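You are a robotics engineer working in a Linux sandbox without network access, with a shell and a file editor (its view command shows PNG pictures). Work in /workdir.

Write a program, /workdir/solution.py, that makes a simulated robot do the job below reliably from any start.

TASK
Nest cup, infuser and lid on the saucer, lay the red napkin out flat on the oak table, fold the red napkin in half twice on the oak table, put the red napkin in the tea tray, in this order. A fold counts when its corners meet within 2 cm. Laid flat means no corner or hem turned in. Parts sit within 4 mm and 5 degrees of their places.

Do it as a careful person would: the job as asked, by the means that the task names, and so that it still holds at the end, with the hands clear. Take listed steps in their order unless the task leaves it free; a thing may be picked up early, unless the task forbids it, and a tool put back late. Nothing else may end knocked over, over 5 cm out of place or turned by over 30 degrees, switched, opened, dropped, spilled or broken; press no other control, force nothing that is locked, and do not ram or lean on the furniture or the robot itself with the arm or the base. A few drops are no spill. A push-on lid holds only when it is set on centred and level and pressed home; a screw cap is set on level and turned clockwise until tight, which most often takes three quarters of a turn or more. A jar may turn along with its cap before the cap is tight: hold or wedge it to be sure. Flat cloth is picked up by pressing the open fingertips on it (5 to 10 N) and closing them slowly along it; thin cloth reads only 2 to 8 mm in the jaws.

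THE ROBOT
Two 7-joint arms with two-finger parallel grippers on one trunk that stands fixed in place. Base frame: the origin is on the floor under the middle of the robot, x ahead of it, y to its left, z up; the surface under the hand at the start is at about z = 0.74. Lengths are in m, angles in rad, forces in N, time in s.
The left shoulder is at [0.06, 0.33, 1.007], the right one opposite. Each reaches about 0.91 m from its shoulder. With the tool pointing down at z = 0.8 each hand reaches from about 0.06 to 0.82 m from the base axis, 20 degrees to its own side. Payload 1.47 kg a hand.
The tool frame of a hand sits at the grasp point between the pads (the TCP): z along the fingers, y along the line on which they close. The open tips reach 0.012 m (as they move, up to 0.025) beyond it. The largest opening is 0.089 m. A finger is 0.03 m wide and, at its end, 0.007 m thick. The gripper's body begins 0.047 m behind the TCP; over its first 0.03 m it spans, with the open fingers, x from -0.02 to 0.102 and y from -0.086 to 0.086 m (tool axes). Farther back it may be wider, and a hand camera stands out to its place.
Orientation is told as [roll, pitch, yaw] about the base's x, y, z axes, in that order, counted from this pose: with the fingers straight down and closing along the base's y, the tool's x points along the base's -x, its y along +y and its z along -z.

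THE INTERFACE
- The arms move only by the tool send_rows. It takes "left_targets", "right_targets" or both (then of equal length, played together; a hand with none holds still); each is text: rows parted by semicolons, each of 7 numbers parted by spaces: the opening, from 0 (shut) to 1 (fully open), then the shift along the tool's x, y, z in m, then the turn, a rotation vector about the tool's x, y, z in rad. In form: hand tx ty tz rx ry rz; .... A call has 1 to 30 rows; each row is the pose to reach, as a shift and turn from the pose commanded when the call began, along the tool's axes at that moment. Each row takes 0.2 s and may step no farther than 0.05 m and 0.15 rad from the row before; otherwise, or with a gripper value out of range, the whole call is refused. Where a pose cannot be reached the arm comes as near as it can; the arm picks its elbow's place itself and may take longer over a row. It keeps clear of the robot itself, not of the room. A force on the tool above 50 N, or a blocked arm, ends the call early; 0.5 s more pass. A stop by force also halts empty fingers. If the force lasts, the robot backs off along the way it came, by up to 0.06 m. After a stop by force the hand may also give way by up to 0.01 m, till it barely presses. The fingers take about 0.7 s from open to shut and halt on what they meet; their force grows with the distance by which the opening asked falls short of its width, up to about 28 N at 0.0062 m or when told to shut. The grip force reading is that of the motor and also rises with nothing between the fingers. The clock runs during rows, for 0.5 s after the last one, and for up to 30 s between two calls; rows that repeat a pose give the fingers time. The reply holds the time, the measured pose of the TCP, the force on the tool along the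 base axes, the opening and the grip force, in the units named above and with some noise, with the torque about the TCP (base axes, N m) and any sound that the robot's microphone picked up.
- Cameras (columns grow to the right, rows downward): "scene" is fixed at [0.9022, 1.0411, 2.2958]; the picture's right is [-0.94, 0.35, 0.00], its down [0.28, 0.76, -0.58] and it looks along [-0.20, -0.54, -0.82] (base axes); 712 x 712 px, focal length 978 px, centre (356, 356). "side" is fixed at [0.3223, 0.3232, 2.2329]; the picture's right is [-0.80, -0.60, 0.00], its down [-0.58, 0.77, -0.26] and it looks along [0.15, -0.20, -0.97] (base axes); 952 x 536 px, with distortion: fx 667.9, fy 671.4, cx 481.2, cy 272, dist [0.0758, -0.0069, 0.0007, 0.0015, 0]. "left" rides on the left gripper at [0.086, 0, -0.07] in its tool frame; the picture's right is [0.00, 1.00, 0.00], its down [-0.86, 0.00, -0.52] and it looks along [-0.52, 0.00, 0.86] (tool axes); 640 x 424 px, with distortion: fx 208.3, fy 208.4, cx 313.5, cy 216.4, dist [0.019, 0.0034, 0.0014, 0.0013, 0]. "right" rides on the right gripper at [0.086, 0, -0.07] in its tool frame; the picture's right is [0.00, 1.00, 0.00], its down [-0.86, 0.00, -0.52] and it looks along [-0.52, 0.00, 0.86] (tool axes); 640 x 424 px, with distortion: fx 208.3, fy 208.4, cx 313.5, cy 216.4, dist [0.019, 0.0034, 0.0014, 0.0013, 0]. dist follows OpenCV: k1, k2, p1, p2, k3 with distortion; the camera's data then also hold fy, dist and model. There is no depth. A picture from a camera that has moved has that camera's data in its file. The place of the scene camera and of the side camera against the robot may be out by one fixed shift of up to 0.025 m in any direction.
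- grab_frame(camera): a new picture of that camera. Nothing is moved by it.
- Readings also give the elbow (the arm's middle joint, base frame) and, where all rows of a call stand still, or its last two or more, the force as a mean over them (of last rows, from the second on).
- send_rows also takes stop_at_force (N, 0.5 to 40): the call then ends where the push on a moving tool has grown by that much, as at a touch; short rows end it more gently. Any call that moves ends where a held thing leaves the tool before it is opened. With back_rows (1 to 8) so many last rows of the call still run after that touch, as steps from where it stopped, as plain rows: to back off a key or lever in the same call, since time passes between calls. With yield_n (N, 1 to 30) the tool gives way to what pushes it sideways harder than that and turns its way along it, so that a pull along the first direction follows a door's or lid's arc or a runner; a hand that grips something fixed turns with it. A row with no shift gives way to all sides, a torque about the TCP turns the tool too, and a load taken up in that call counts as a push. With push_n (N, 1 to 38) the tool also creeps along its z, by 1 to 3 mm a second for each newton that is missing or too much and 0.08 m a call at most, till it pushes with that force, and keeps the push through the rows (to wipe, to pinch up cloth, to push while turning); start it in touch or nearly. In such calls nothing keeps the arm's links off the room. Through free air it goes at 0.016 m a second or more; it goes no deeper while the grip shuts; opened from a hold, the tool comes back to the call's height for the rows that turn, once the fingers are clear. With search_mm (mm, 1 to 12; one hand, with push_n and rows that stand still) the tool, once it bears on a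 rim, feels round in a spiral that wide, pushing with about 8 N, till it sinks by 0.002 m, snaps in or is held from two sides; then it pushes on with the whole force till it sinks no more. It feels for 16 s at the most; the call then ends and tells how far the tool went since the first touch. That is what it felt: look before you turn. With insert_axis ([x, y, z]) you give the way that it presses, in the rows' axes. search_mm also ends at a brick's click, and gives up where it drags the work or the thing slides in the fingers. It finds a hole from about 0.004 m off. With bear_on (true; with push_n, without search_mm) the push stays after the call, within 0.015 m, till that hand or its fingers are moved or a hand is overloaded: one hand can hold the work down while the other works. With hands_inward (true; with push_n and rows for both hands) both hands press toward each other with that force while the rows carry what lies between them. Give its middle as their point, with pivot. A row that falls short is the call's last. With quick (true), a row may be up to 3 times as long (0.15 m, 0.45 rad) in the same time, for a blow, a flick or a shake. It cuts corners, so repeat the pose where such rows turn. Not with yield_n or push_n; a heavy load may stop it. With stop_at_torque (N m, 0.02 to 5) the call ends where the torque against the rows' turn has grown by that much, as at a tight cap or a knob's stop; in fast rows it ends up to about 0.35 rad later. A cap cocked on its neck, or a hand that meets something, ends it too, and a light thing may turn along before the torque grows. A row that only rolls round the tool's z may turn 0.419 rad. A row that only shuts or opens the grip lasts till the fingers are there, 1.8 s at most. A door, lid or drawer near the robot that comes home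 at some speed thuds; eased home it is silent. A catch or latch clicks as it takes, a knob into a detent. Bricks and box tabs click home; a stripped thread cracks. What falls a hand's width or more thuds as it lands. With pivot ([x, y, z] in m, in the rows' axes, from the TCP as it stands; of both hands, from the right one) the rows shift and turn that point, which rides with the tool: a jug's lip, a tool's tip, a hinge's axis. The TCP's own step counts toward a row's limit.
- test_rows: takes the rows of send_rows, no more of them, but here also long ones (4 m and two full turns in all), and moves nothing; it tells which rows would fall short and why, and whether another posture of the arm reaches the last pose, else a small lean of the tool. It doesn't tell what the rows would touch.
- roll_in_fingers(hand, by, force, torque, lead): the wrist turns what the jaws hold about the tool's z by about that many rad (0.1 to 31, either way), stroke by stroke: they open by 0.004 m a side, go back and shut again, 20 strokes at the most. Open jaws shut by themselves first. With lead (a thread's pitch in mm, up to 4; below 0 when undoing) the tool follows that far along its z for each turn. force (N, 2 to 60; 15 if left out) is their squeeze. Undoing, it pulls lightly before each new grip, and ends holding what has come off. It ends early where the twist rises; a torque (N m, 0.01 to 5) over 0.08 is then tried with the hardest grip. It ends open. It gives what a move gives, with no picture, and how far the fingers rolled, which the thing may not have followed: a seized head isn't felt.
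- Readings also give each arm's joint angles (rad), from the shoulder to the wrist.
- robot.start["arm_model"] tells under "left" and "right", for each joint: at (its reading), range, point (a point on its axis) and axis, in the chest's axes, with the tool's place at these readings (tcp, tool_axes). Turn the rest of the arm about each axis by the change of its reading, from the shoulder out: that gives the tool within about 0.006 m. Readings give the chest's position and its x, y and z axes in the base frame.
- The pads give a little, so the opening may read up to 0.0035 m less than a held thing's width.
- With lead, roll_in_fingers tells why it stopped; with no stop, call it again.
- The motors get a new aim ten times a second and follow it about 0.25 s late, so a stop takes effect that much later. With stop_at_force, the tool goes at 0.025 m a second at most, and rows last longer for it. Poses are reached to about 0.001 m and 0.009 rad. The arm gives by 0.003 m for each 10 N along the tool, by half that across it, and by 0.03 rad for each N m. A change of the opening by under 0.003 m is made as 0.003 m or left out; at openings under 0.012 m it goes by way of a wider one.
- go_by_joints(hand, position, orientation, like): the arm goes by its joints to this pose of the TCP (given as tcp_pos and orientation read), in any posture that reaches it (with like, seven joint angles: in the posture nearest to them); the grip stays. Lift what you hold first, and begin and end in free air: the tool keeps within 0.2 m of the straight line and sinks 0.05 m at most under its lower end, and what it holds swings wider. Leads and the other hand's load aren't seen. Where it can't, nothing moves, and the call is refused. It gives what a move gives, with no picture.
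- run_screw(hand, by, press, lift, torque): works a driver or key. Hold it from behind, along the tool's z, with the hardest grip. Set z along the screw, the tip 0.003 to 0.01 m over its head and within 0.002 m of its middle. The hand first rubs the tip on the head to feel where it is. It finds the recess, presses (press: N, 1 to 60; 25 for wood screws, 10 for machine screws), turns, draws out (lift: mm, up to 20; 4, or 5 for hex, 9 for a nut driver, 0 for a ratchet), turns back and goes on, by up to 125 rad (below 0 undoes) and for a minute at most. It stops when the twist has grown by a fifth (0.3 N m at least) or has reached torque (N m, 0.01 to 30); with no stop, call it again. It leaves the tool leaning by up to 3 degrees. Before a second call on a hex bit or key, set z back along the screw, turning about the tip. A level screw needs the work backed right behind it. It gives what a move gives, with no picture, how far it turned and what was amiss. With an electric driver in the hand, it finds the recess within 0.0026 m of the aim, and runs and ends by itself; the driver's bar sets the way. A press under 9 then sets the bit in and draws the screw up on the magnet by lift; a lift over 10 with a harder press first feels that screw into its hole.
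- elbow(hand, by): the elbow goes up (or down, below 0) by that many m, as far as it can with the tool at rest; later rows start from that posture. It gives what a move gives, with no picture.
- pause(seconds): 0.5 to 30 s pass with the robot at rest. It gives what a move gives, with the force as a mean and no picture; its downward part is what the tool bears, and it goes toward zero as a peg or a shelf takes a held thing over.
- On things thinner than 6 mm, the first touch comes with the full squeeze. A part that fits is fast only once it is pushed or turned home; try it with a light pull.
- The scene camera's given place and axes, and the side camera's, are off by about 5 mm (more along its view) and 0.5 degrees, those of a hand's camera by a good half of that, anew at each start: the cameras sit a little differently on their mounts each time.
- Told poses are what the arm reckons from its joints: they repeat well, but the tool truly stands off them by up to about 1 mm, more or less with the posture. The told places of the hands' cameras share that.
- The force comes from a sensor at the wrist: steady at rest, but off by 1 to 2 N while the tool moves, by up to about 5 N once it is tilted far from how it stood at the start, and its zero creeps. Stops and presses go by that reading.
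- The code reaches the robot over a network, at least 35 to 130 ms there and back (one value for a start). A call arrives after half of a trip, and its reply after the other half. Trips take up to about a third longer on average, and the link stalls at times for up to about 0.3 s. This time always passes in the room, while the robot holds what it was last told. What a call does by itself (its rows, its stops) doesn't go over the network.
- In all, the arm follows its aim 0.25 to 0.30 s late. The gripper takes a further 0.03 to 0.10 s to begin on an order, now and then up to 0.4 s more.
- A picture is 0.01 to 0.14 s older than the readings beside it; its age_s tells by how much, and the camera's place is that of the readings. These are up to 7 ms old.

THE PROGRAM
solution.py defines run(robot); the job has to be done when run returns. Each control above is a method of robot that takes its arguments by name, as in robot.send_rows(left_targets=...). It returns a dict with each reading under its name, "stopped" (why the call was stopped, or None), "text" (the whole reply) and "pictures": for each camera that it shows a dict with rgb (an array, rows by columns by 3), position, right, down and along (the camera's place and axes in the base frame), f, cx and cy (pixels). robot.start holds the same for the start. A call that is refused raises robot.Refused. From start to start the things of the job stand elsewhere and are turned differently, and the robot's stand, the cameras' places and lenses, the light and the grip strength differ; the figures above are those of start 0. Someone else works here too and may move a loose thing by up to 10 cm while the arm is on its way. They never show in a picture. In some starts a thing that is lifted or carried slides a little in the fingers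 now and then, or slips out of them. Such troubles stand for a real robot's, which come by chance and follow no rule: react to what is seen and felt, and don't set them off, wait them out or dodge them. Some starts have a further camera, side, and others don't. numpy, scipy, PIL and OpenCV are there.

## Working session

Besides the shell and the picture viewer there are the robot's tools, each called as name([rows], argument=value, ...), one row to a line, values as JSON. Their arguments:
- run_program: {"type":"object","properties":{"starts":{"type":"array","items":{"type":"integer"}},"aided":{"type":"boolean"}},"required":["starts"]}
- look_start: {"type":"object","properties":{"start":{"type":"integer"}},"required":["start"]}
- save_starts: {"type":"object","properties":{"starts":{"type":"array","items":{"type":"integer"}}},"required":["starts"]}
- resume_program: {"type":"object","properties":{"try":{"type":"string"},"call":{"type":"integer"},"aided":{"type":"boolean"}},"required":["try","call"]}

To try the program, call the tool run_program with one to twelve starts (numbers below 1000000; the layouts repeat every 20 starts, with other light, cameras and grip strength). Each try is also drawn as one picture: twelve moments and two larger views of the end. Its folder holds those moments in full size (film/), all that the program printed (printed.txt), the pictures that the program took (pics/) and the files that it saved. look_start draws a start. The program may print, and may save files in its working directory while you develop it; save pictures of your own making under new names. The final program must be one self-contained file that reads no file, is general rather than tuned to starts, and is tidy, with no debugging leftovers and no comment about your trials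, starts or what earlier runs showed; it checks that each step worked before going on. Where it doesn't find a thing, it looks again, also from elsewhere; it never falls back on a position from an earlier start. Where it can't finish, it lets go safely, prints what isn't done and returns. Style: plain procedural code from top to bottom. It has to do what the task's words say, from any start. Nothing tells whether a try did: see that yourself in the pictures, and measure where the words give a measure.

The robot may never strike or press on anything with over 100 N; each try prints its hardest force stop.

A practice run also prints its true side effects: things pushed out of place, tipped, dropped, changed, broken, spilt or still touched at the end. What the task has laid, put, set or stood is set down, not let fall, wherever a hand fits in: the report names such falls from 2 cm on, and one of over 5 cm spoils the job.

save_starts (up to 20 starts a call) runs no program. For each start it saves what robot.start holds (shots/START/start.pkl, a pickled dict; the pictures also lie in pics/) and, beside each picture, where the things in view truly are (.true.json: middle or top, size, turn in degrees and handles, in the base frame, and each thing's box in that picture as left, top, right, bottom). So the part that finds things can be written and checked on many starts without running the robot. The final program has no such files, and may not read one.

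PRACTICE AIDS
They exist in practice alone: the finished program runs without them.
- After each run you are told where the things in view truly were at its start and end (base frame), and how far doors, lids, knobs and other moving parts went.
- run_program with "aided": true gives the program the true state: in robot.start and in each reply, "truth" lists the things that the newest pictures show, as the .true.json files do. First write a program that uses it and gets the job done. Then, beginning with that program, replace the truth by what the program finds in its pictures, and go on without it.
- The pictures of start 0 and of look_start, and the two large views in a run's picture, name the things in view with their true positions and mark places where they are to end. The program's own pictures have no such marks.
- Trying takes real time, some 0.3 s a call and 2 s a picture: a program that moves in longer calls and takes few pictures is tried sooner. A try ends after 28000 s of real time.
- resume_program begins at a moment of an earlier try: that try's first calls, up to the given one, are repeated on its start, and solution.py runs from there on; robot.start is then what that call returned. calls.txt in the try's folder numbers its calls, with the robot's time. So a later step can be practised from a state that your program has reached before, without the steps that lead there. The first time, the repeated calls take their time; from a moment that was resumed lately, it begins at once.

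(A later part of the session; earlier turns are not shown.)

View /workdir/view/m.png

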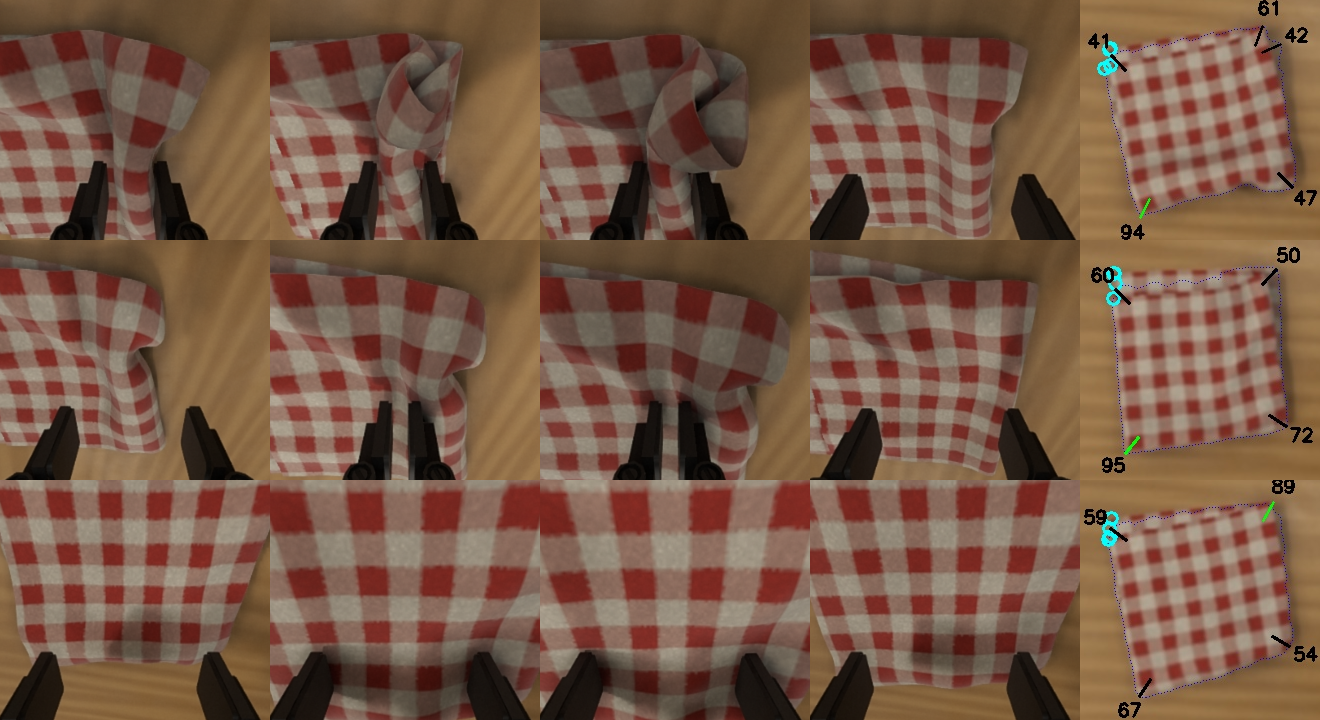

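```bash
cd /workdir; wc -l src/*.py; cat src/00_head.py src/10_move.py
```

```text
   25 src/00_head.py
  111 src/10_move.py
   24 src/20_cam.py
   33 src/25_survey.py
   82 src/30_see_tea.py
  146 src/35_see_cloth.py
   60 src/50_survey.py
  154 src/55_tea.py
  267 src/60_cloth.py
  154 src/65_flatten.py
  188 src/70_fold.py
    9 src/90_run.py
   81 src/dbg.py
 1334 total
"""Nests a tea set on its saucer, then spreads a napkin, folds it twice and lays it in the tray."""
import numpy as np
import cv2
from scipy.optimize import least_squares
from scipy.spatial.transform import Rotation

HANDS = ('left', 'right')
SHOULDER = {'left': np.array([0.06, 0.33]), 'right': np.array([0.06, -0.33])}
DOWN = np.diag([-1.0, 1.0, -1.0])
UP = np.array([0.0, 0.0, 1.0])
WIDEST = 0.089
TIP = 0.0254
TABLE = 0.74
TRAY_FLOOR = TABLE + 0.006
TRAY_SIZE = np.array([0.46, 0.26])
SIDE = 0.333

# The robot, its last reply, the openings last asked for, and what has been measured so far.
S = {}


class Failed(Exception):
    """A step cannot be finished."""


# ---------------------------------------------------------------- moving

def wrap(angle):
    return (angle + np.pi) % (2 * np.pi) - np.pi


def unit(angle):
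    return np.array([np.cos(angle), np.sin(angle)])


def heading(v):
    return np.arctan2(v[1], v[0])


def at(xy, z):
    return np.array([xy[0], xy[1], z])


def tool(yaw=np.pi, lean=(0.0, 0.0)):
    """Tool axes: fingers down, turned by yaw, then leaning toward the level vector lean by its length."""
    return Rotation.from_rotvec([lean[1], -lean[0], 0]).as_matrix() @ Rotation.from_rotvec(yaw * UP).as_matrix() @ DOWN


def tip_reach(opening):
    """How far the fingertips stand out beyond the TCP."""
    return float(np.interp(opening, [0.3, 0.5, 0.7, 1.0], [TIP, 0.0236, 0.0207, 0.012]))


def pos(hand):
    return np.array(S['reply'][hand + '_tcp_pos'], float)


def axes(hand):
    return Rotation.from_euler('xyz', S['reply'][hand + '_orientation']).as_matrix() @ DOWN


def gap(hand):
    return S['reply'][hand + '_finger_gap']


def rows_text(hand, rows):
    p0, R0 = pos(hand), axes(hand)
    lines = ([g, *(R0.T @ (p - p0)), *Rotation.from_matrix(R0.T @ R).as_rotvec()] for p, R, g in rows)
    return '; '.join(' '.join('%.5f' % v for v in line) for line in lines)


def play(paths, **options):
    """Plays rows (place, axes, opening) of one hand or both. True if they ran to their end."""
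    n = max(len(rows) for rows in paths.values())
    paths = {hand: rows + rows[-1:] * (n - len(rows)) for hand, rows in paths.items()}
    for i in range(0, n, 30):
        targets = {hand + '_targets': rows_text(hand, rows[i:i + 30]) for hand, rows in paths.items()}
        reply = S['reply'] = S['robot'].send_rows(**targets, **options)
        for hand, rows in paths.items():
            S['opening'][hand] = rows[i:i + 30][-1][2]
        if reply['stopped'] or any('out of reach' in key for key in reply):
            log('   stop:', (reply['stopped'] or str([(k, v) for k, v in reply.items() if 'out of reach' in k]))[:170], {h: pos(h) for h in paths})  # dbg
            return False
    return True


def travel(ways, step=0.04, hold=0, opening=None, **options):
    """Takes the hands through their poses (place, axes) along straight lines, in step with each other."""
    rows = {hand: [(pos(hand), axes(hand), S['opening'][hand] if opening is None else opening)] for hand in ways}
    for poses in zip(*ways.values()):
        legs = {}
        for hand, (p1, R1) in zip(ways, poses):
            p0, R0, g = rows[hand][-1]
            legs[hand] = (p0, R0, g, p1 - p0, Rotation.from_matrix(R0.T @ R1).as_rotvec())
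        n = int(max(max(np.linalg.norm(d) / step, np.linalg.norm(w) / 0.13) for *_, d, w in legs.values())) + 1
        for hand, (p0, R0, g, d, w) in legs.items():
            rows[hand] += [(p0 + d * k / n, R0 @ Rotation.from_rotvec(w * k / n).as_matrix(), g) for k in range(1, n + 1)]
    return play({hand: r[1:] + r[-1:] * hold for hand, r in rows.items()}, **options)


def move(hand, *places, R=None, **options):
    return travel({hand: [(p, axes(hand) if R is None else R) for p in places]}, **options)


def grip(hands, *openings):
    return play({hand: [(pos(hand), axes(hand), g) for g in openings] for hand in hands})


def touch_down(hand, depth, force=3):
    """Lowers the hand by depth at the most. True if it met something."""
    move(hand, pos(hand) - depth * UP, step=0.004, stop_at_force=force)
    return bool(S['reply']['stopped'])


def jump(hand, p, R):
    """Goes to a pose through free air, ending with the elbow up. True if the arm got there."""
    side = 1 if hand == 'right' else -1
    swing = side * heading((p - 0.25 * R[:, 2])[:2] - SHOULDER[hand])
    yaw = heading([R[1, 1] - R[0, 0], -R[0, 1] - R[1, 0]])
    like = [swing, 0.3, 0, 1.7, 0, 1.2, wrap(swing + np.pi - side * yaw)]
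    try:
        S['reply'] = S['robot'].go_by_joints(hand=hand, position=[float(v) for v in p], like=[float(v) for v in like],
                                             orientation=Rotation.from_matrix(R @ DOWN).as_euler('xyz').tolist())
    except S['robot'].Refused as e:
        log('   jump refused', hand, p, yaw, str(e)[:80])  # dbg
        return False
    return np.linalg.norm(pos(hand) - p) < 0.01


def look(hand):
    """A picture of the hand's camera, with its place corrected."""
    pic = dict(S['robot'].grab_frame(camera=hand)['pictures'][hand])
    pic['position'] = pic['position'] + axes(hand) @ S['shift'][hand]
    save(hand, pic)  # dbg
    return pic
```

```bash
cd /workdir; cat src/60_cloth.py src/70_fold.py
```

```text
# ---------------------------------------------------------------- handling cloth

# Balls (x, y, z in tool axes, radius) that cover a hand and its wrist.
HAND_BALLS = np.array([[0, 0, 0, 0.03], [0, 0.05, -0.07, 0.04], [0, -0.05, -0.07, 0.04], [0.075, 0, -0.075, 0.04],
                       [0, 0, -0.13, 0.06], [0, 0, -0.2, 0.06], [0, 0, -0.27, 0.08]])
HOVER = np.array([0.035, 0.0, 0.08])
PINCH = 0.4
SKIM = 0.033


def in_reach(hand, p, R, margin=0.0):
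    """Whether the arm is long enough for a pose."""
    arm = p - 0.247 * R[:, 2] - at(SHOULDER[hand], 1.007)
    axial = arm @ R[:, 2]
    return np.hypot(np.sqrt(arm @ arm - axial ** 2) - 0.076, axial) < 0.635 - margin


def wrist_turn(hand, xy, yaw):
    """How far a hand with this yaw is turned from the middle of its wrist's range."""
    return wrap(yaw - np.pi - heading(xy[:2] - SHOULDER[hand]))


def balls(p, R):
    return np.c_[p + HAND_BALLS[:, :3] @ R.T, HAND_BALLS[:, 3]]


def room(a, b):
    return (np.linalg.norm(a[:, None, :3] - b[:, :3], axis=-1) - a[:, None, 3] - b[:, 3]).min()


def tea_room(p, R):
    return room(balls(p, R), np.array([[*S['stack'], z, r] for z, r in ((0.76, 0.045), (0.80, 0.035), (0.83, 0.035))]))


def tray_room(xy):
    """How far a place is outside the tray's rim."""
    d = np.asarray(xy[:2]) - S['tray']
    over = np.abs([d @ S['tray way'], d @ (S['tray way'][::-1] * [-1, 1])]) - TRAY_SIZE / 2
    return np.linalg.norm(np.maximum(over, 0)) + min(over.max(), 0)


def tips_at(hand, tip, yaw, tilt=0.0):
    """The pose with the low edge of the shut fingertips at a place, leaning outward if the reach needs it."""
    out = unit(heading(tip[:2] - SHOULDER[hand]))
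    for lean in np.arange(0, 1.3, 0.02):
        R = tool(yaw, unit(yaw) * tilt + out * lean)
        p = tip - R @ [0.014 * np.sign(tilt), 0, TIP]
        if in_reach(hand, p, R, 0.008):
            break
    return p + 0.01 * np.sin(lean) * UP, R


def fingertips(hand):
    return pos(hand) + axes(hand) @ [0.014 * np.sign(S['tilt'][hand]), 0, TIP]


def yaw_of(hand):
    R = axes(hand)
    return heading([R[1, 1] - R[0, 0], -R[0, 1] - R[1, 0]])


def lead(ways, step=0.025, **options):
    """Takes the shut fingertips through places (x, y, z, yaw). True if the hands got there with what they hold."""
    poses = {}
    for hand, way in ways.items():
        way = np.array([[*fingertips(hand), yaw_of(hand)], *way])
        way[:, 3] = [wrist_turn(hand, w, w[3]) for w in way]
        fine = np.concatenate([np.linspace(a, b, 3)[1:] for a, b in zip(way, way[1:])])
        poses[hand] = [tips_at(hand, w[:3], w[3] + np.pi + heading(w[:2] - SHOULDER[hand]), S['tilt'][hand]) for w in fine]
    return travel(poses, step=step, **options)


def stands(hand, xy, yaw, tilt):
    """Whether a hand can put its fingertips on the table there. Its pose, or None."""
    R = tool(yaw, unit(yaw) * tilt)
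    p = at(xy, TABLE) - R @ [0.014 * np.sign(tilt), 0, TIP]
    if abs(wrist_turn(hand, xy, yaw)) < 2.5 and in_reach(hand, p + 0.02 * UP, R, 0.004):
        if tea_room(p, R) > 0.01 and tea_room(p - R @ HOVER, R) > 0 and abs(tray_room(xy) + 0.006) > 0.045:
            return p, R


def pinches(hand, xy, ridge, cost=0.0, goal=None, turn=0.0):
    """The ways in which a hand can pinch up a ridge at xy, and, if given, set it down turned at goal."""
    ways = []
    for yaw in heading(ridge) + np.array([0, np.pi]):
        for tilt in (0, -0.2, -0.35, 0.2, -0.5, 0.35, -0.65):
            pose = stands(hand, xy, yaw, tilt)
            if pose:
                twist = abs(wrist_turn(hand, xy, yaw))
                misfit = goal is not None and not (stands(hand, goal, yaw + turn, tilt) and abs(wrist_turn(hand, xy, yaw) + turn) < 3.1)
                ways.append({'cost': cost + 0.5 * abs(tilt) + 0.08 * twist + 0.6 * misfit, 'pose': pose, 'xy': xy, 'yaw': yaw, 'tilt': tilt})
    return ways


def keep_apart(left, right):
    """Whether the hands, and the arms as seen from above, keep clear of each other at two poses."""
    arms = [np.linspace(SHOULDER[hand], (p - 0.247 * R[:, 2])[:2], 12) for hand, (p, R) in zip(HANDS, (left, right))]
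    return (np.linalg.norm(arms[0][:, None] - arms[1], axis=-1).min() > 0.13
            and all(room(*(balls(p - R @ back, R) for p, R in (left, right))) > 0.02 for back in (HOVER, 0 * HOVER)))


def pinch_pair(left, right):
    """The best two of the hands' pinches that keep clear of each other, or None."""
    pairs = sorted(((a, b) for a in left for b in right), key=lambda pair: pair[0]['cost'] + pair[1]['cost'])
    return next(({'left': a, 'right': b} for a, b in pairs if keep_apart(a['pose'], b['pose'])), None)


def holds(hand):
    return gap(hand) > 0.001


def hover(hand, grasp, back=HOVER):
    """Brings the hand over a pinch, with the place in its camera's view."""
    p, R = grasp['pose']
    p = p - R @ back
    if pos(hand)[2] > 0.9:
        go(hand, *tips_at(hand, at(p, 0.91), grasp['yaw'], grasp['tilt']))
    S['tilt'][hand] = grasp['tilt']
    return move(hand, p, R=R, opening=PINCH)


def press(poses, opening):
    """Presses the open fingertips on the cloth, and rolls the hands till both fingers bear the same."""
    rise = (tip_reach(opening) - TIP + 0.003) * UP
    travel({hand: [(p + rise + 0.03 * UP, R), (p + rise, R)] for hand, (p, R) in poses.items()}, step=0.02, opening=opening)
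    torques = lambda: np.array([axes(hand)[:, 0] @ S['reply'][hand + '_ft_torque'] for hand in poses])
    free, uneven = torques(), np.zeros(len(poses))
    give = 0.025 + 0.00005 / (opening * WIDEST / 2 + 0.0035) ** 2
    for rows in (5, 3, 3, 3):
        play({hand: [(pos(hand), axes(hand) @ Rotation.from_rotvec([give * torque, 0, 0]).as_matrix(), opening)] * rows
              for hand, torque in zip(poses, uneven)}, push_n=7)
        uneven = torques() - free
        log('   uneven', uneven.round(2))  # dbg
        if np.abs(uneven).max() < 0.045:
            break


def gather(hands, opening):
    """Draws the pressed fingertips slowly together along the cloth, to an opening."""
    n = round((max(S['opening'][hand] for hand in hands) - opening) / 0.06) + 1
    openings = {hand: [*np.linspace(S['opening'][hand], opening, n), *[0, 0] * (opening <= 0.1)] for hand in hands}
    play({hand: [(pos(hand), axes(hand), g) for g in openings[hand]] for hand in hands}, push_n=7)


def pinch(hands):
    """Shuts the pressed fingertips. True if every hand holds cloth."""
    gather(hands, 0.1)
    travel({hand: [(pos(hand) + 0.012 * UP, axes(hand))] for hand in hands}, step=0.006)
    log('   pinched', [gap(h) for h in hands])  # dbg
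    return all(holds(hand) for hand in hands)


def lift_off(hands):
    """Takes the open hands up from the cloth."""
    lead({hand: [(*fingertips(hand)[:2], z, yaw_of(hand)) for z in (fingertips(hand)[2] + 0.02, max(fingertips(hand)[2] + 0.03, 0.9))]
          for hand in hands}, step=0.04)


def unpinch(hands):
    """Opens the hands on the table under a light push, so that the fingers draw their ridges out flat again."""
    floor = lambda xy: TRAY_FLOOR if tray_room(xy) < 0 else TABLE
    lead({hand: [(*fingertips(hand)[:2], floor(fingertips(hand)) + 0.003, yaw_of(hand))] for hand in hands}, step=0.01)
    rows = {}
    for hand in hands:
        held = S['held'].pop(hand, {})
        width = held.get('opening', PINCH) + 0.08
        openings = np.r_[[0] * 4, np.linspace(0.08, width, round(width / 0.06))]
        spreads = np.clip(openings / width - 0.3, 0, 1) * 0.004 * (len(hands) == 2)
        flap, end = (held.get(key, 0) * at(unit(heading(axes(hand)[:, k])), 0) for key, k in (('flap', 1), ('end', 0)))
        rows[hand] = [(pos(hand) + flap * g * WIDEST / 2 + end * s, axes(hand), g) for g, s in zip(openings, spreads)]
        if 'kind' in held:
            S['released'].append(((fingertips(hand) + flap * 0.05)[:2], held['kind']))
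    snap(hands, 'down')  # dbg
    play(rows, push_n=6)
    snap(hands, 'open')  # dbg
    lift_off(hands)


def put_down():
    """Lays whatever the hands hold on the table, drawn out, and lets go."""
    for hand in HANDS:
        if S['opening'][hand] < 0.05 and not holds(hand):
            S['held'].pop(hand, None)
            grip([hand], PINCH)
            lift_off([hand])
            park(hand)
    hands = [hand for hand in HANDS if S['opening'][hand] < 0.05]
    if len(hands) == 1 and fingertips(hands[0])[2] > 0.85:
        lay_in_line(hands[0])
    elif hands and min(fingertips(hand)[2] for hand in hands) > 0.79:
        ahead = at([max(0.0, 0.5 - min(fingertips(hand)[0] for hand in hands)), 0], 0)
        lead({hand: [(*(fingertips(hand) + ahead), yaw_of(hand))] for hand in hands})
    if hands:
        unpinch(hands)


def skim(hand, goal, yaw):
    """Lowers the hand straight down and draws the cloth along the table for the last bit, which keeps its hem out."""
    lead({hand: [(*fingertips(hand)[:2], TABLE + 0.006, yaw), (*goal, TABLE + 0.005, yaw)]}, step=0.008)


def lay_in_line(hand):
    """Lets the napkin hang from one hand and lays it out at full length, toward the robot's right."""
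    far, near = np.array([0.70, S['lane'] + 0.07]), np.array([0.35, S['lane'] - 0.1])
    yaw = np.pi + heading(near - SHOULDER[hand]) + np.clip(wrist_turn(hand, fingertips(hand), yaw_of(hand)), -1.5, 1.5)
    lead({hand: [(*fingertips(hand)[:2], 1.0, yaw_of(hand)), (*far, 1.17, yaw)]}, step=0.04, hold=2)
    if lead({hand: [(*(near + SKIM * unit(heading(far - near))), TABLE + 0.04, yaw)]}, step=0.03):
        skim(hand, near, yaw)
    S['napkin'] = (far + near) / 2


def look_at_napkin():
    """Maps the whole napkin from above, with the left hand's camera."""
    if pos('left')[2] < 0.95:
        move('left', at(pos('left'), 1.0))
    park('right')
    middle, height = S.get('napkin', np.array([0.58, S['lane']])), 0.44
    for attempt in range(7):
        R = tool(np.pi, (0.22, 0))
        p = at(middle, TABLE + height) - R @ [0.086, 0, -0.07]
        while not in_reach('left', p, R):
            p[:2] -= 0.01 * unit(heading(p[:2] - SHOULDER['left']))
        go('left', p, R)
        view = map_cloth(look('left'), middle, 0.36)
        if view is None:
            middle = np.array([(0.45, 0.68)[attempt % 2], (S['edge'] - 0.2, 0.0, -0.15)[attempt // 2 % 3]])
            continue
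        middle = S['napkin'] = (view['outline'].min(0) + view['outline'].max(0)) / 2
        if view['whole'] or attempt > 2:
            view['tips'] = find_tips(view)
            for xy, kind in S['released']:
                tip = min(view['tips'], key=lambda t: np.linalg.norm(t['at'] - xy), default=None)
                if tip and np.linalg.norm(tip['at'] - xy) < 0.04 and tip['match'] < TRUE_CORNER:
                    tip.update(kind=kind, known=True)
            show(view)  # dbg
            return view
        height = 0.50
    raise Failed('the napkin is not found')


def pinch_tips(tips, grasps):
    """Pinches tips of the napkin, after a close look that they are still there."""
    aims = {}
    S['tried'] += [tip['at'] for tip in tips.values()]
    for hand, tip in tips.items():
        if not hover(hand, grasps[hand]):
            return False
        view = map_cloth(look(hand), tip['at'], 0.12)
        near = [t for t in find_tips(view) if np.linalg.norm(t['at'] - tip['at']) < 0.025] if view else []
        seen = max(near, key=lambda t: t['match'] - 10 * np.linalg.norm(t['at'] - tip['at']), default=tip)
        log('   close look', hand, len(near), (seen['at'] - tip['at']) * 1000, '%.2f %.2f' % (tip['match'], seen['match']))  # dbg
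        if not near and (view is None or tip['match'] > TRUE_CORNER or sample(view, 'mask', grasps[hand]['xy'][None])[0] < 0.5):
            return False
        p, R = grasps[hand]['pose']
        aims[hand] = (p + at(seen['at'] - tip['at'], 0), R)
    S['held'] = {hand: dict(grasps[hand], kind=tip['kind']) if is_corner(tip) else grasps[hand] for hand, tip in tips.items()}
    S['released'] = []
    press(aims, PINCH)
    if not pinch(list(aims)):
        return False
    S['tried'] = []
    return True


def is_corner(tip):
    return tip['match'] > TRUE_CORNER or 'known' in tip



# ---------------------------------------------------------------- folding the napkin and putting it away

WIDE_PINCH = 0.88
# The right hand's x and y, the turn (degrees) and the height on the way that lays the doubled napkin lengthwise.
CURVE = [(0.19, 0, 0, 0.93), (0.19, 0, 0, 0.85), (0.27, 0, 5, 0.83), (0.33, 0.02, 25, 0.81), (0.35, 0.035, 50, 0.79),
         (0.352, 0.035, 75, 0.776), (0.352, 0.03, 75, 0.746), (0.36, 0, 75, 0.745)]
# The way ahead and the height of a stroke that lets the hems of four hanging layers graze the ground and trail behind.
GRAZE = [(-0.23, 0.18), (-0.23, 0.145), (-0.17, 0.13), (-0.11, 0.112), (-0.065, 0.08), (-0.025, 0.036), (-0.025, 0.007), (0.0, 0.006)]
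SLANT = 0.3
# The way still to go, the height and the roll of the hands as they lay the hanging halves down, and as they slip off the fold.
ROLLED = [(0.03, 0.17, 0.3), (0.17, 0.155, 0.65), (0.17, 0.125, 0.65), (0.125, 0.105, 0.65), (0.085, 0.085, 0.65), (0.05, 0.05, 0.65),
          (0.02, 0.014, 0.65), (0, 0.014, 0.65)]
ROLLED_OFF = [(-0.045, 0.014, 0.5), (-0.05, 0.06, 0.3), (0.02, 0.17, 0.0)]


def aim_pinches(view, grasps, opening):
    """The poses for pinches of the mapped napkin, after a close look that it is still there. None if it is not."""
    aims = {}
    for hand, grasp in grasps.items():
        shift = shift_between(view, map_cloth(look(hand), grasp['xy'], 0.2), grasp['xy']) if hover(hand, grasp, HOVER * UP) else None
        if shift is None:
            return None
        aims[hand] = (grasp['pose'][0] + at(shift, 0), grasp['pose'][1])
    S['held'] = {hand: dict(grasp, opening=opening) for hand, grasp in grasps.items()}
    S['released'] = []
    return aims


def first_fold(view, corners):
    """Lifts the flat napkin by the middles of two hems, so that its halves hang together, and lays it down double."""
    mark_top()  # dbg
    ends = {'left': corners[[2, 3]].mean(0), 'right': corners[[0, 1]].mean(0)}
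    across = unit(heading(ends['left'] - ends['right']))
    grasps = pinch_pair(*([way for way in pinches(hand, ends[hand] - OUTWARD[hand] * 0.015 * across, across) if np.sin(way['yaw']) < 0]
                          for hand in HANDS))
    side = min(max(S['tray side'] + 0.07, 0.07), S['edge'] - 0.335)
    places = lambda steps: {hand: [(*(np.array([x, side + y]) + span * unit(np.radians(90 - turn))), z, np.radians(-90 - turn))
                                   for x, y, turn, z in steps] for hand, span in zip(HANDS, (0.302, 0))}
    aims = grasps and aim_pinches(view, grasps, PINCH)
    if aims:
        press(aims, PINCH)
    if aims and pinch(HANDS):
        for hand in HANDS:
            S['held'][hand]['flap'] = 1
        if (lead({hand: [(*fingertips(hand)[:2], 0.92, grasp['yaw'])] for hand, grasp in grasps.items()})
                and lead(places(CURVE[:1]), hold=2) and lead(places(CURVE[1:-2]))):
            lead(places(CURVE[-2:]), step=0.008)
        S['napkin'] = np.array([0.48, side + 0.09])
    put_down()


def is_strip(view):
    """Whether the napkin lies as its first fold should leave it: half as wide as long, with nothing standing out."""
    _, along, size = oblong(view)
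    log('   strip?', size, 'fill %.3f' % (view['area'] / size.prod()), 'turn %.0f' % np.degrees(heading(along * np.sign(along[0]))), pairs(tc()), [round(t['match'], 2) for t in view['tips']])  # dbg
    return (0.325 < size[0] < 0.352 and 0.16 < size[1] < 0.182 and view['area'] > 0.92 * size.prod()
            and abs(along[0]) > 0.75)


def midline(view):
    """The middles of the strip's long edges, half way between its ends."""
    middle, along, _ = oblong(view)
    along = along * np.sign(along[0])
    across = along[::-1] * [-1, 1]
    a, s = np.array([along, across]) @ (view['outline'] - middle).T
    ends = lambda side: np.mean([np.median(a[(end * a > 0.13) & (abs(s - side * 0.05) < 0.022)]) for end in (-1, 1)])
    edge = lambda side: np.median(s[(abs(a) < 0.03) & (side * s > 0)])
    return {hand: middle + ends(side) * along + edge(side) * across for hand, side in OUTWARD.items()}


def pinch_midline(view):
    """Pinches both layers of the strip at the middles of its crease and its hems. True if the hands hold them evenly."""
    edges = midline(view)
    across = unit(heading(edges['left'] - edges['right']))
    S['frame'] = (edges['left'] + edges['right']) / 2, across[::-1] * [1, -1], across; note('start')  # dbg
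    spots = {'left': edges['left'] - 0.005 * across, 'right': edges['right'] + 0.018 * across}
    grasps = pinch_pair(*([way for way in pinches(hand, spots[hand], across) if OUTWARD[hand] * unit(way['yaw']) @ across < 0 < way['tilt']]
                          for hand in HANDS))
    aims = grasps and aim_pinches(view, grasps, WIDE_PINCH)
    if not aims:
        return False
    press(aims, WIDE_PINCH)
    held = pinch(HANDS)
    note('pinch'); look('left'); look('right')  # dbg
    return held and gap('left') < 0.0055


def grip_deeper():
    """Raises the pinched ridge to a tent, and each hand in turn takes it farther down."""
    lead({hand: [(*fingertips(hand)[:2], TABLE + 0.04, yaw_of(hand))] for hand in HANDS}, step=0.01)
    for hand in ('right', 'left'):
        p, R = pos(hand), axes(hand)
        play({hand: [(p, R, 0.45)] + [(p - 0.016 * UP, R, g) for g in (0.45, 0.45, 0.25, 0.1, 0, 0)]})
    note('deeper'); look('left')  # dbg
    return all(holds(hand) for hand in HANDS)


def rolled_poses(end, slant, span, steps):
    """The hands' poses in a stroke toward the robot that ends with the right fingertips at end."""
    poses = {hand: [] for hand in HANDS}
    for hand, aside in zip(HANDS, (span, 0)):
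        yaw = slant - OUTWARD[hand] * np.pi / 2
        for behind, z, roll in steps:
            R = tool(yaw, 0.05 * unit(yaw) + roll * unit(slant))
            poses[hand].append((at(end + behind * unit(slant) + aside * unit(slant + np.pi / 2), TABLE + z) - R @ [0.014, 0, TIP], R))
    return poses


def plan_rolled_lay(span):
    """The end and the slant of the stroke that keep best clear of the tray, the tea things and the arms' limits."""
    def merit(plan):
        end, slant = plan
        poses = rolled_poses(end, slant, span, ROLLED + ROLLED_OFF)['right']
        tray = min(tray_room(end + behind * unit(slant)) for behind in np.arange(-0.06, 0.2, 0.03))
        fits = all(in_reach('right', p, R, 0.003) and tea_room(p, R) > 0 for p, R in poses)
        return fits + 10 * min(tray, 0.055) - 0.5 * np.linalg.norm(end - [0.5, 0.05]) - 0.1 * abs(slant - SLANT)

    return max(((np.array([x, y]), slant) for x in (0.46, 0.48, 0.5, 0.52) for y in np.arange(0.05, 0.25, 0.01) for slant in (0.15, 0.3, 0.45)), key=merit)


def lay_rolled():
    """Lets the halves hang, and lays them down with the hands rolled, so that the layers bend little and keep their lengths."""
    span = np.linalg.norm(fingertips('left') - fingertips('right')) + 0.001
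    end, slant = plan_rolled_lay(span)
    log('   rolled', end, slant, span)  # dbg
    if (lead({hand: [(*fingertips(hand)[:2], TABLE + 0.16, yaw_of(hand))] for hand in HANDS}, step=0.02)
            and travel(rolled_poses(end, slant, span, ROLLED[:2]), step=0.025, hold=3)):
        S['frame'] = end, -unit(slant), unit(slant + np.pi / 2); note('hang'); look('left')  # dbg
        if travel(rolled_poses(end, slant, span, ROLLED[2:]), step=0.012):
            note('down'); look('left')  # dbg
            grip(HANDS, 0.25)
            travel(rolled_poses(end, slant, span, ROLLED_OFF[:-1]), step=0.008)
            look('left')  # dbg
            travel(rolled_poses(end, slant, span, ROLLED_OFF[-1:]))
            S['held'] = {}
    S['napkin'] = end + 0.05 * unit(slant) + 0.07 * unit(slant + np.pi / 2)


def second_fold(view):
    """Lifts the strip by its midline, so that its halves hang together, and lays them down."""
    if pinch_midline(view) and grip_deeper():
        lay_rolled()
    put_down()
    note('end')  # dbg


def is_packet(view):
    """Whether the napkin lies as a square of a quarter of its size, with nothing standing out."""
    _, along, size = oblong(view)
    log('RES packet?', size, 'fill %.3f' % (view['area'] / size.prod()), pairs(tc()), [round(t['match'], 2) for t in view['tips']])  # dbg
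    return 0.16 < size[1] and size[0] < 0.183 and view['area'] > 0.92 * size.prod()


def carry_to_tray(view):
    """Lifts the folded napkin by all four layers at its last fold and lays it in the free part of the tray."""
    middle, along, size = oblong(view)
    outward = max((unit(heading(along) + k * np.pi / 2) for k in range(4)), key=lambda way: way @ unit(SLANT))
    spot = middle + (size[0 if abs(outward @ along) > 0.7 else 1] / 2 - S.get('inset', 0.042)) * outward
    free = -S['tray way'] * np.sign((S['stack'] - S['tray']) @ S['tray way'])
    ways = []
    for hand in HANDS:
        for way in (unit(heading(free) + k * np.pi / 2) for k in range(4)):
            for d in (0.08, 0.05, 0.11):
                end, turn = S['tray'] + d * free + 0.03 * way, wrap(heading(way) - heading(outward))
                ways += [dict(grasp, hand=hand, way=way, goal=end, turn=turn)
                         for grasp in pinches(hand, spot, outward[::-1] * [-1, 1], 0.05 * abs(turn) + 0.3 * max(0, way @ free), end, turn)]
    grasp = min(ways, key=lambda way: way['cost'])
    hand, way, end, yaw = grasp['hand'], grasp['way'], grasp['goal'], grasp['yaw'] + grasp['turn']
    log('   carry', hand, way, end, 'free', free, round(grasp['cost'], 2), grasp['yaw'], grasp['tilt'], grasp['turn'])  # dbg
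    park('left' if hand == 'right' else 'right')
    grasp['flap'] = np.sign(outward @ grasp['pose'][1][:2, 1])
    places = lambda steps: {hand: [(*(end + 0.8 * ahead * way), TRAY_FLOOR + z, yaw) for ahead, z in steps]}
    S['frame'] = middle, outward, outward[::-1] * [-1, 1]; note('carry')  # dbg
    aims = aim_pinches(view, {hand: grasp}, WIDE_PINCH)
    if aims:
        press(aims, WIDE_PINCH)
    if aims and pinch([hand]):
        snap([hand], 'pinch'); note('pinch')  # dbg
        if lead({hand: [(*spot, TABLE + 0.2, grasp['yaw'])]}) and lead(places(GRAZE[:2]), hold=2):
            S['frame'] = end, way, way[::-1] * [-1, 1]; note('hang'); snap([hand], 'hang')  # dbg
            if lead(places(GRAZE[2:-2]), step=0.02):
                lead(places(GRAZE[-2:]), step=0.008)
                note('down')  # dbg
        S['napkin'] = end - 0.03 * way
    put_down()
    note('end')  # dbg
```

```bash
cd /workdir; cat exp/m14.py exp/w1.py src/dbg.py src/90_run.py exp/su16.py
```

```text
CASES = [(0.0, 0.85, 'back'), (0.0, 0.85, 'iron'), (0.0, 0.85, 'pat')]
def job(robot):
    inside, op, how = CASES[ticket('m14c')]; log('RES case', inside, op, how)
    S['order'] = [1, 2, 3, 0]; S['napkin'] = np.array([0.49, 0.28])
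    view = look_at_napkin()
    middle, along, size = oblong(view)
    hems = max((unit(heading(along) + k * np.pi / 2) for k in range(4)), key=lambda way: way @ unit(SLANT))
    outward = -hems; left = outward[::-1] * [-1, 1]
    a, s = np.array([outward, left]) @ (view['outline'] - middle).T
    spot = middle + (a[abs(s) < 0.02].max() - inside - op * WIDEST / 2) * outward
    S['frame'] = middle, hems, hems[::-1] * [-1, 1]; note('carry')
    hand = 'left'
    grasp = min(pinches(hand, spot, left), key=lambda way: way['cost']); yaw = grasp['yaw']
    aims = aim_pinches(view, {hand: grasp}, op)
    press(aims, op); pinch([hand])
    note('pinch')
    end = np.array([0.56, 0.34]) + 0.06 * outward
    places = lambda steps: {hand: [(*(end + ahead * outward), TABLE + z, yaw) for ahead, z in steps]}
    lead({hand: [(*(spot + 0.03 * hems), TABLE + 0.1, yaw)]}); lead(places([(-0.17, 0.17), (-0.17, 0.135)]), hold=1); note('hang')
    lead(places([(-0.125, 0.118), (-0.085, 0.095), (-0.05, 0.065), (-0.025, 0.033)]), step=0.02); lead(places([(-0.02, 0.008), (0, 0.005)]), step=0.008); note('down')
    p, R = pos(hand), axes(hand); o = at(outward, 0)
    row = lambda ahead, z, g, R=R: (p + ahead * o + z * UP, R, g)
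    def spread(a0, g0, g1, push=5):
        play({hand: [row(a0, 0, g0)] * 4 + [row(a0 + (g - g0) * WIDEST / 2, 0, g) for g in np.linspace(g0, g1, round((g1 - g0) / 0.08))]}, push_n=push)
    if how == 'back':
        play({hand: [row(0, 0, 0.3), row(0, 0.008, 0.3), row(0, 0.016, 0.3)]}); look(hand)
        play({hand: [row(-0.01, 0.016, 0.3), row(-0.02, 0.016, 0.3), row(-0.028, 0.014, 0.3)]}); look(hand)
        play({hand: [row(-0.028, 0.006, 0.3), row(-0.028, 0, 0.3)]}); look(hand)
        spread(-0.028, 0.3, 0.95)
    else:
        play({hand: [row(0.005, 0, 0.3), row(0.015, 0, 0.6), row(0.015, 0.02, 0.7), row(0.015, 0.045, 0.7)]}); look(hand)
        if how == 'iron':
            play({hand: [row(-0.008, 0.045, 0.1), row(-0.008, 0.03, 0.1), row(-0.008, 0.015, 0.1)]}); look(hand)
            play({hand: [row(-0.008, 0.005, 0.1), row(-0.008, 0, 0.1)]}); look(hand)
            spread(-0.008, 0.1, 0.8)
        else:
            R2 = tool(yaw + np.pi / 2 * np.sign(-wrist_turn(hand, end, yaw)))
            move(hand, p + 0.045 * UP, R=R2, opening=0.9); look(hand)
            move(hand, p - 0.008 * UP, step=0.01); look(hand)
            play({hand: [(pos(hand), R2, 0.9)] * 10}, push_n=8); look(hand)
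    move(hand, pos(hand) + 0.04 * UP, step=0.02); look(hand)
    S['held'] = {}; note('end')
    S['napkin'] = end - 0.04 * outward; is_packet(look_at_napkin())
def job(robot):
    begin(robot); S['snap'] = True
    S['hem'] = (0.012, 0.007)[ticket('w1a') % 2]; log('hem', S['hem'])
    survey()
    nest_tea()
    choose_lane()
    log('lane', S['lane'], S['tray side'], S['edge'], S['stack'], S['tray'], np.degrees(heading(S['tray way'])), S['shift'])
    folds = 0
    for _ in range(30):
        if time.time() - T0 > 1500: return print('timeout')
        view = look_at_napkin()
        corners = flat_corners(view)
        if folds == 2 and is_packet(view):
            carry_to_tray(view)
            park('right'); park('left')
            go('right', *tips_at('right', at(S['napkin'], 1.0), np.pi)); look('right'); park('right')
            return print('done', pairs(tc()))
        elif folds and is_strip(view):
            second_fold(view); folds = 2
        elif corners is not None:
            first_fold(view, corners); folds = 1
        else:
            S['snap'] = False; spread_further(view); folds = 0; S['snap'] = True
def run(robot):
    guarded(job, robot)
import time, pickle
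T0 = time.time()
np.set_printoptions(precision=4, suppress=True, linewidth=220)
def log(*a):
    with open('log.txt', 'a') as f:
        print('%6.1f %4.0f' % (S['reply']['time'], time.time() - T0), *a, file=f)
def save(hand, pic):
    S['n'] = S.get('n', 0) + 1
    with open('shots.txt', 'a') as f:
        print(S['n'], hand, S['reply']['time'], *S['shift'][hand], file=f)
def truth(name, cam='scene'):
    for t in S['robot'].grab_frame(camera=cam).get('truth', []):
        if name in t['name'] and 'centre' in t: return t
def true_log(name, cam, tag=''):
    if 'truth' not in S['robot'].start: return
    t = truth(name, cam)
    if t: log('   TRUE', tag, name, {k: v for k, v in t.items() if k in ('centre', 'tilt', 'foot_top_z', 'own_corners', 'lies_open', 'top_z')})
    return t

def show(v, text=''):
    t = true_log('napkin', 'scene')
    im = np.uint8(np.clip(v['top'] - 8, 0, 255))[::-1, ::-1].copy(); n = im.shape[0]
    P = lambda p: (int(round(n - 1 - (p[1] - v['corner'][1]) / RES)), int(round(n - 1 - (p[0] - v['corner'][0]) / RES)))
    for p in v['outline'][::3]: im[P(p)[1], P(p)[0]] = (0, 0, 255)
    for p in (t['own_corners'] if t else ()): cv2.circle(im, P(p), 6, (0, 255, 255), 2)
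    for k in v.get('tips', ()):
        cv2.line(im, P(k['at']), P(k['at'] + 0.02 * k['in']), (0, 255, 0) if k['match'] > 0.75 else (255, 0, 255) if 'known' in k else (0, 0, 0), 2)
        q = P(k['at'] - 0.018 * k['in']); cv2.putText(im, '%d' % (k['match'] * 100), (q[0] - 12, q[1] + 5), 0, 0.6, (0, 0, 0), 2)
    c = P((v['outline'].min(0) + v['outline'].max(0)) / 2); h = 220
    im = np.pad(im, ((h, h), (h, h), (0, 0)))[c[1]:c[1] + 2 * h, c[0]:c[0] + 2 * h].copy()
    S['v'] = S.get('v', 0) + 1
    cv2.putText(im, '%d t%.0f A%.2f %s %s' % (S['v'], S['reply']['time'], v['area'] / SIDE ** 2, t and t['lies_open'], text), (3, 432), 0, 0.7, (255, 255, 255), 2)
    cv2.imwrite('v%02d.jpg' % S['v'], im[:, :, ::-1])
import os
def ticket(name):
    for k in range(100):
        try:
            os.mkdir('/tmp/tk_%s_%d' % (name, k)); return k
        except FileExistsError: pass
def setup(robot, edge=0.54, lane=0.25, stack=(0.49, -0.45), tray=(0.481, -0.357, 23)):
    begin(robot); S.update(edge=edge, lane=lane, stack=np.array(stack), tray=np.array(tray[:2])); S['tray way'] = unit(np.radians(tray[2]))
    for h in HANDS:
        if gap(h) < 0.012: S['opening'][h] = 0.0
def tc(cam='scene'):
    return np.array(truth('napkin', cam)['own_corners'])

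import traceback
def guarded(f, *a):
    try:
        return f(*a)
    except Failed as e:
        print('FAILED', e); log('FAILED', e)
    except Exception as e:
        print('CRASH', repr(e)[:100]); log(traceback.format_exc())

FILM = []
def snap(hands, tag):
    if not S.get('snap'): return
    for hand in hands:
        pic = S['robot'].grab_frame(camera=hand)['pictures'][hand]
        u, v = project(pic, (pos(hand) + axes(hand) @ [0.014, 0, TIP])[None])[0][0].astype(int)
        im = pic['rgb'][max(v - 70, 0):v + 40, u - 90:u + 90, ::-1].copy()
        cv2.putText(im, '%s %s %.0f' % (hand[0], tag, S['reply']['time']), (2, 10), 0, 0.35, (255, 255, 255), 1)
        FILM.append(im); cv2.imwrite('f%03d_%s.png' % (len(FILM), tag), im)

def pairs(c):
    d = np.linalg.norm(c[:, None] - c, axis=-1)
    return np.round(1000 * np.sort(d[np.triu_indices(4, 1)]))
def note(tag, seen=None):
    if 'truth' not in S['robot'].start: return
    middle, along, across = S['frame']
    loc = lambda p: np.round(1000 * (np.asarray(p)[..., :2] - middle) @ np.array([along, across]).T).astype(int)
    c = tc()
    if tag == 'start' and 'top' in S:
        T, B = (k[np.argsort(c[k, :2] @ along)] for k in (S['top'][:2], S['top'][2:])); S['order'] = [B[0], T[0], T[1], B[1]]
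    elif tag == 'start' or 'order' not in S: S['order'] = np.argsort(c[:, :2] @ along + np.sign((c[:, :2] - middle) @ along) * 10 + c[:, 2] * 20)
    c = c[S['order']]
    log('RES', tag, 'a', loc(c)[:, 0], 's', loc(c)[:, 1], 'z', np.round(1000 * (c[:, 2] - TABLE)).astype(int), 'max', int(pairs(c)[-1]),
        *([None if seen[h] is None else loc(seen[h]) for h in HANDS] if seen else ['tip', loc(fingertips('left')), gap('left'), gap('right')]))
def mark_top():
    if 'truth' in S['robot'].start: S['top'] = np.argsort(tc()[:, 0])
# ---------------------------------------------------------------- the job

def begin(robot):
    S.update(robot=robot, reply=robot.start, opening={}, shift={}, tilt={}, held={}, released=[], tried=[], unturned=False)
    for hand in HANDS:
        S['opening'][hand] = min(1.0, gap(hand) / WIDEST)
        S['shift'][hand] = np.zeros(3)
        S['tilt'][hand] = 0.0

def resume(robot):
    setup(robot, 0.542, 0.347, [0.529, 0.049], [0.487, -0.103, 75.0]); S['tray side'] = 0.1525
    S['shift'] = {h: np.array(v) for h, v in SH.items()}
def run(robot):
    resume(robot); guarded(job, robot)
SH = {'right': [-0.00189, -0.00084, 0.00044], 'left': [0.00115, 0.00199, -1e-05]}
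```

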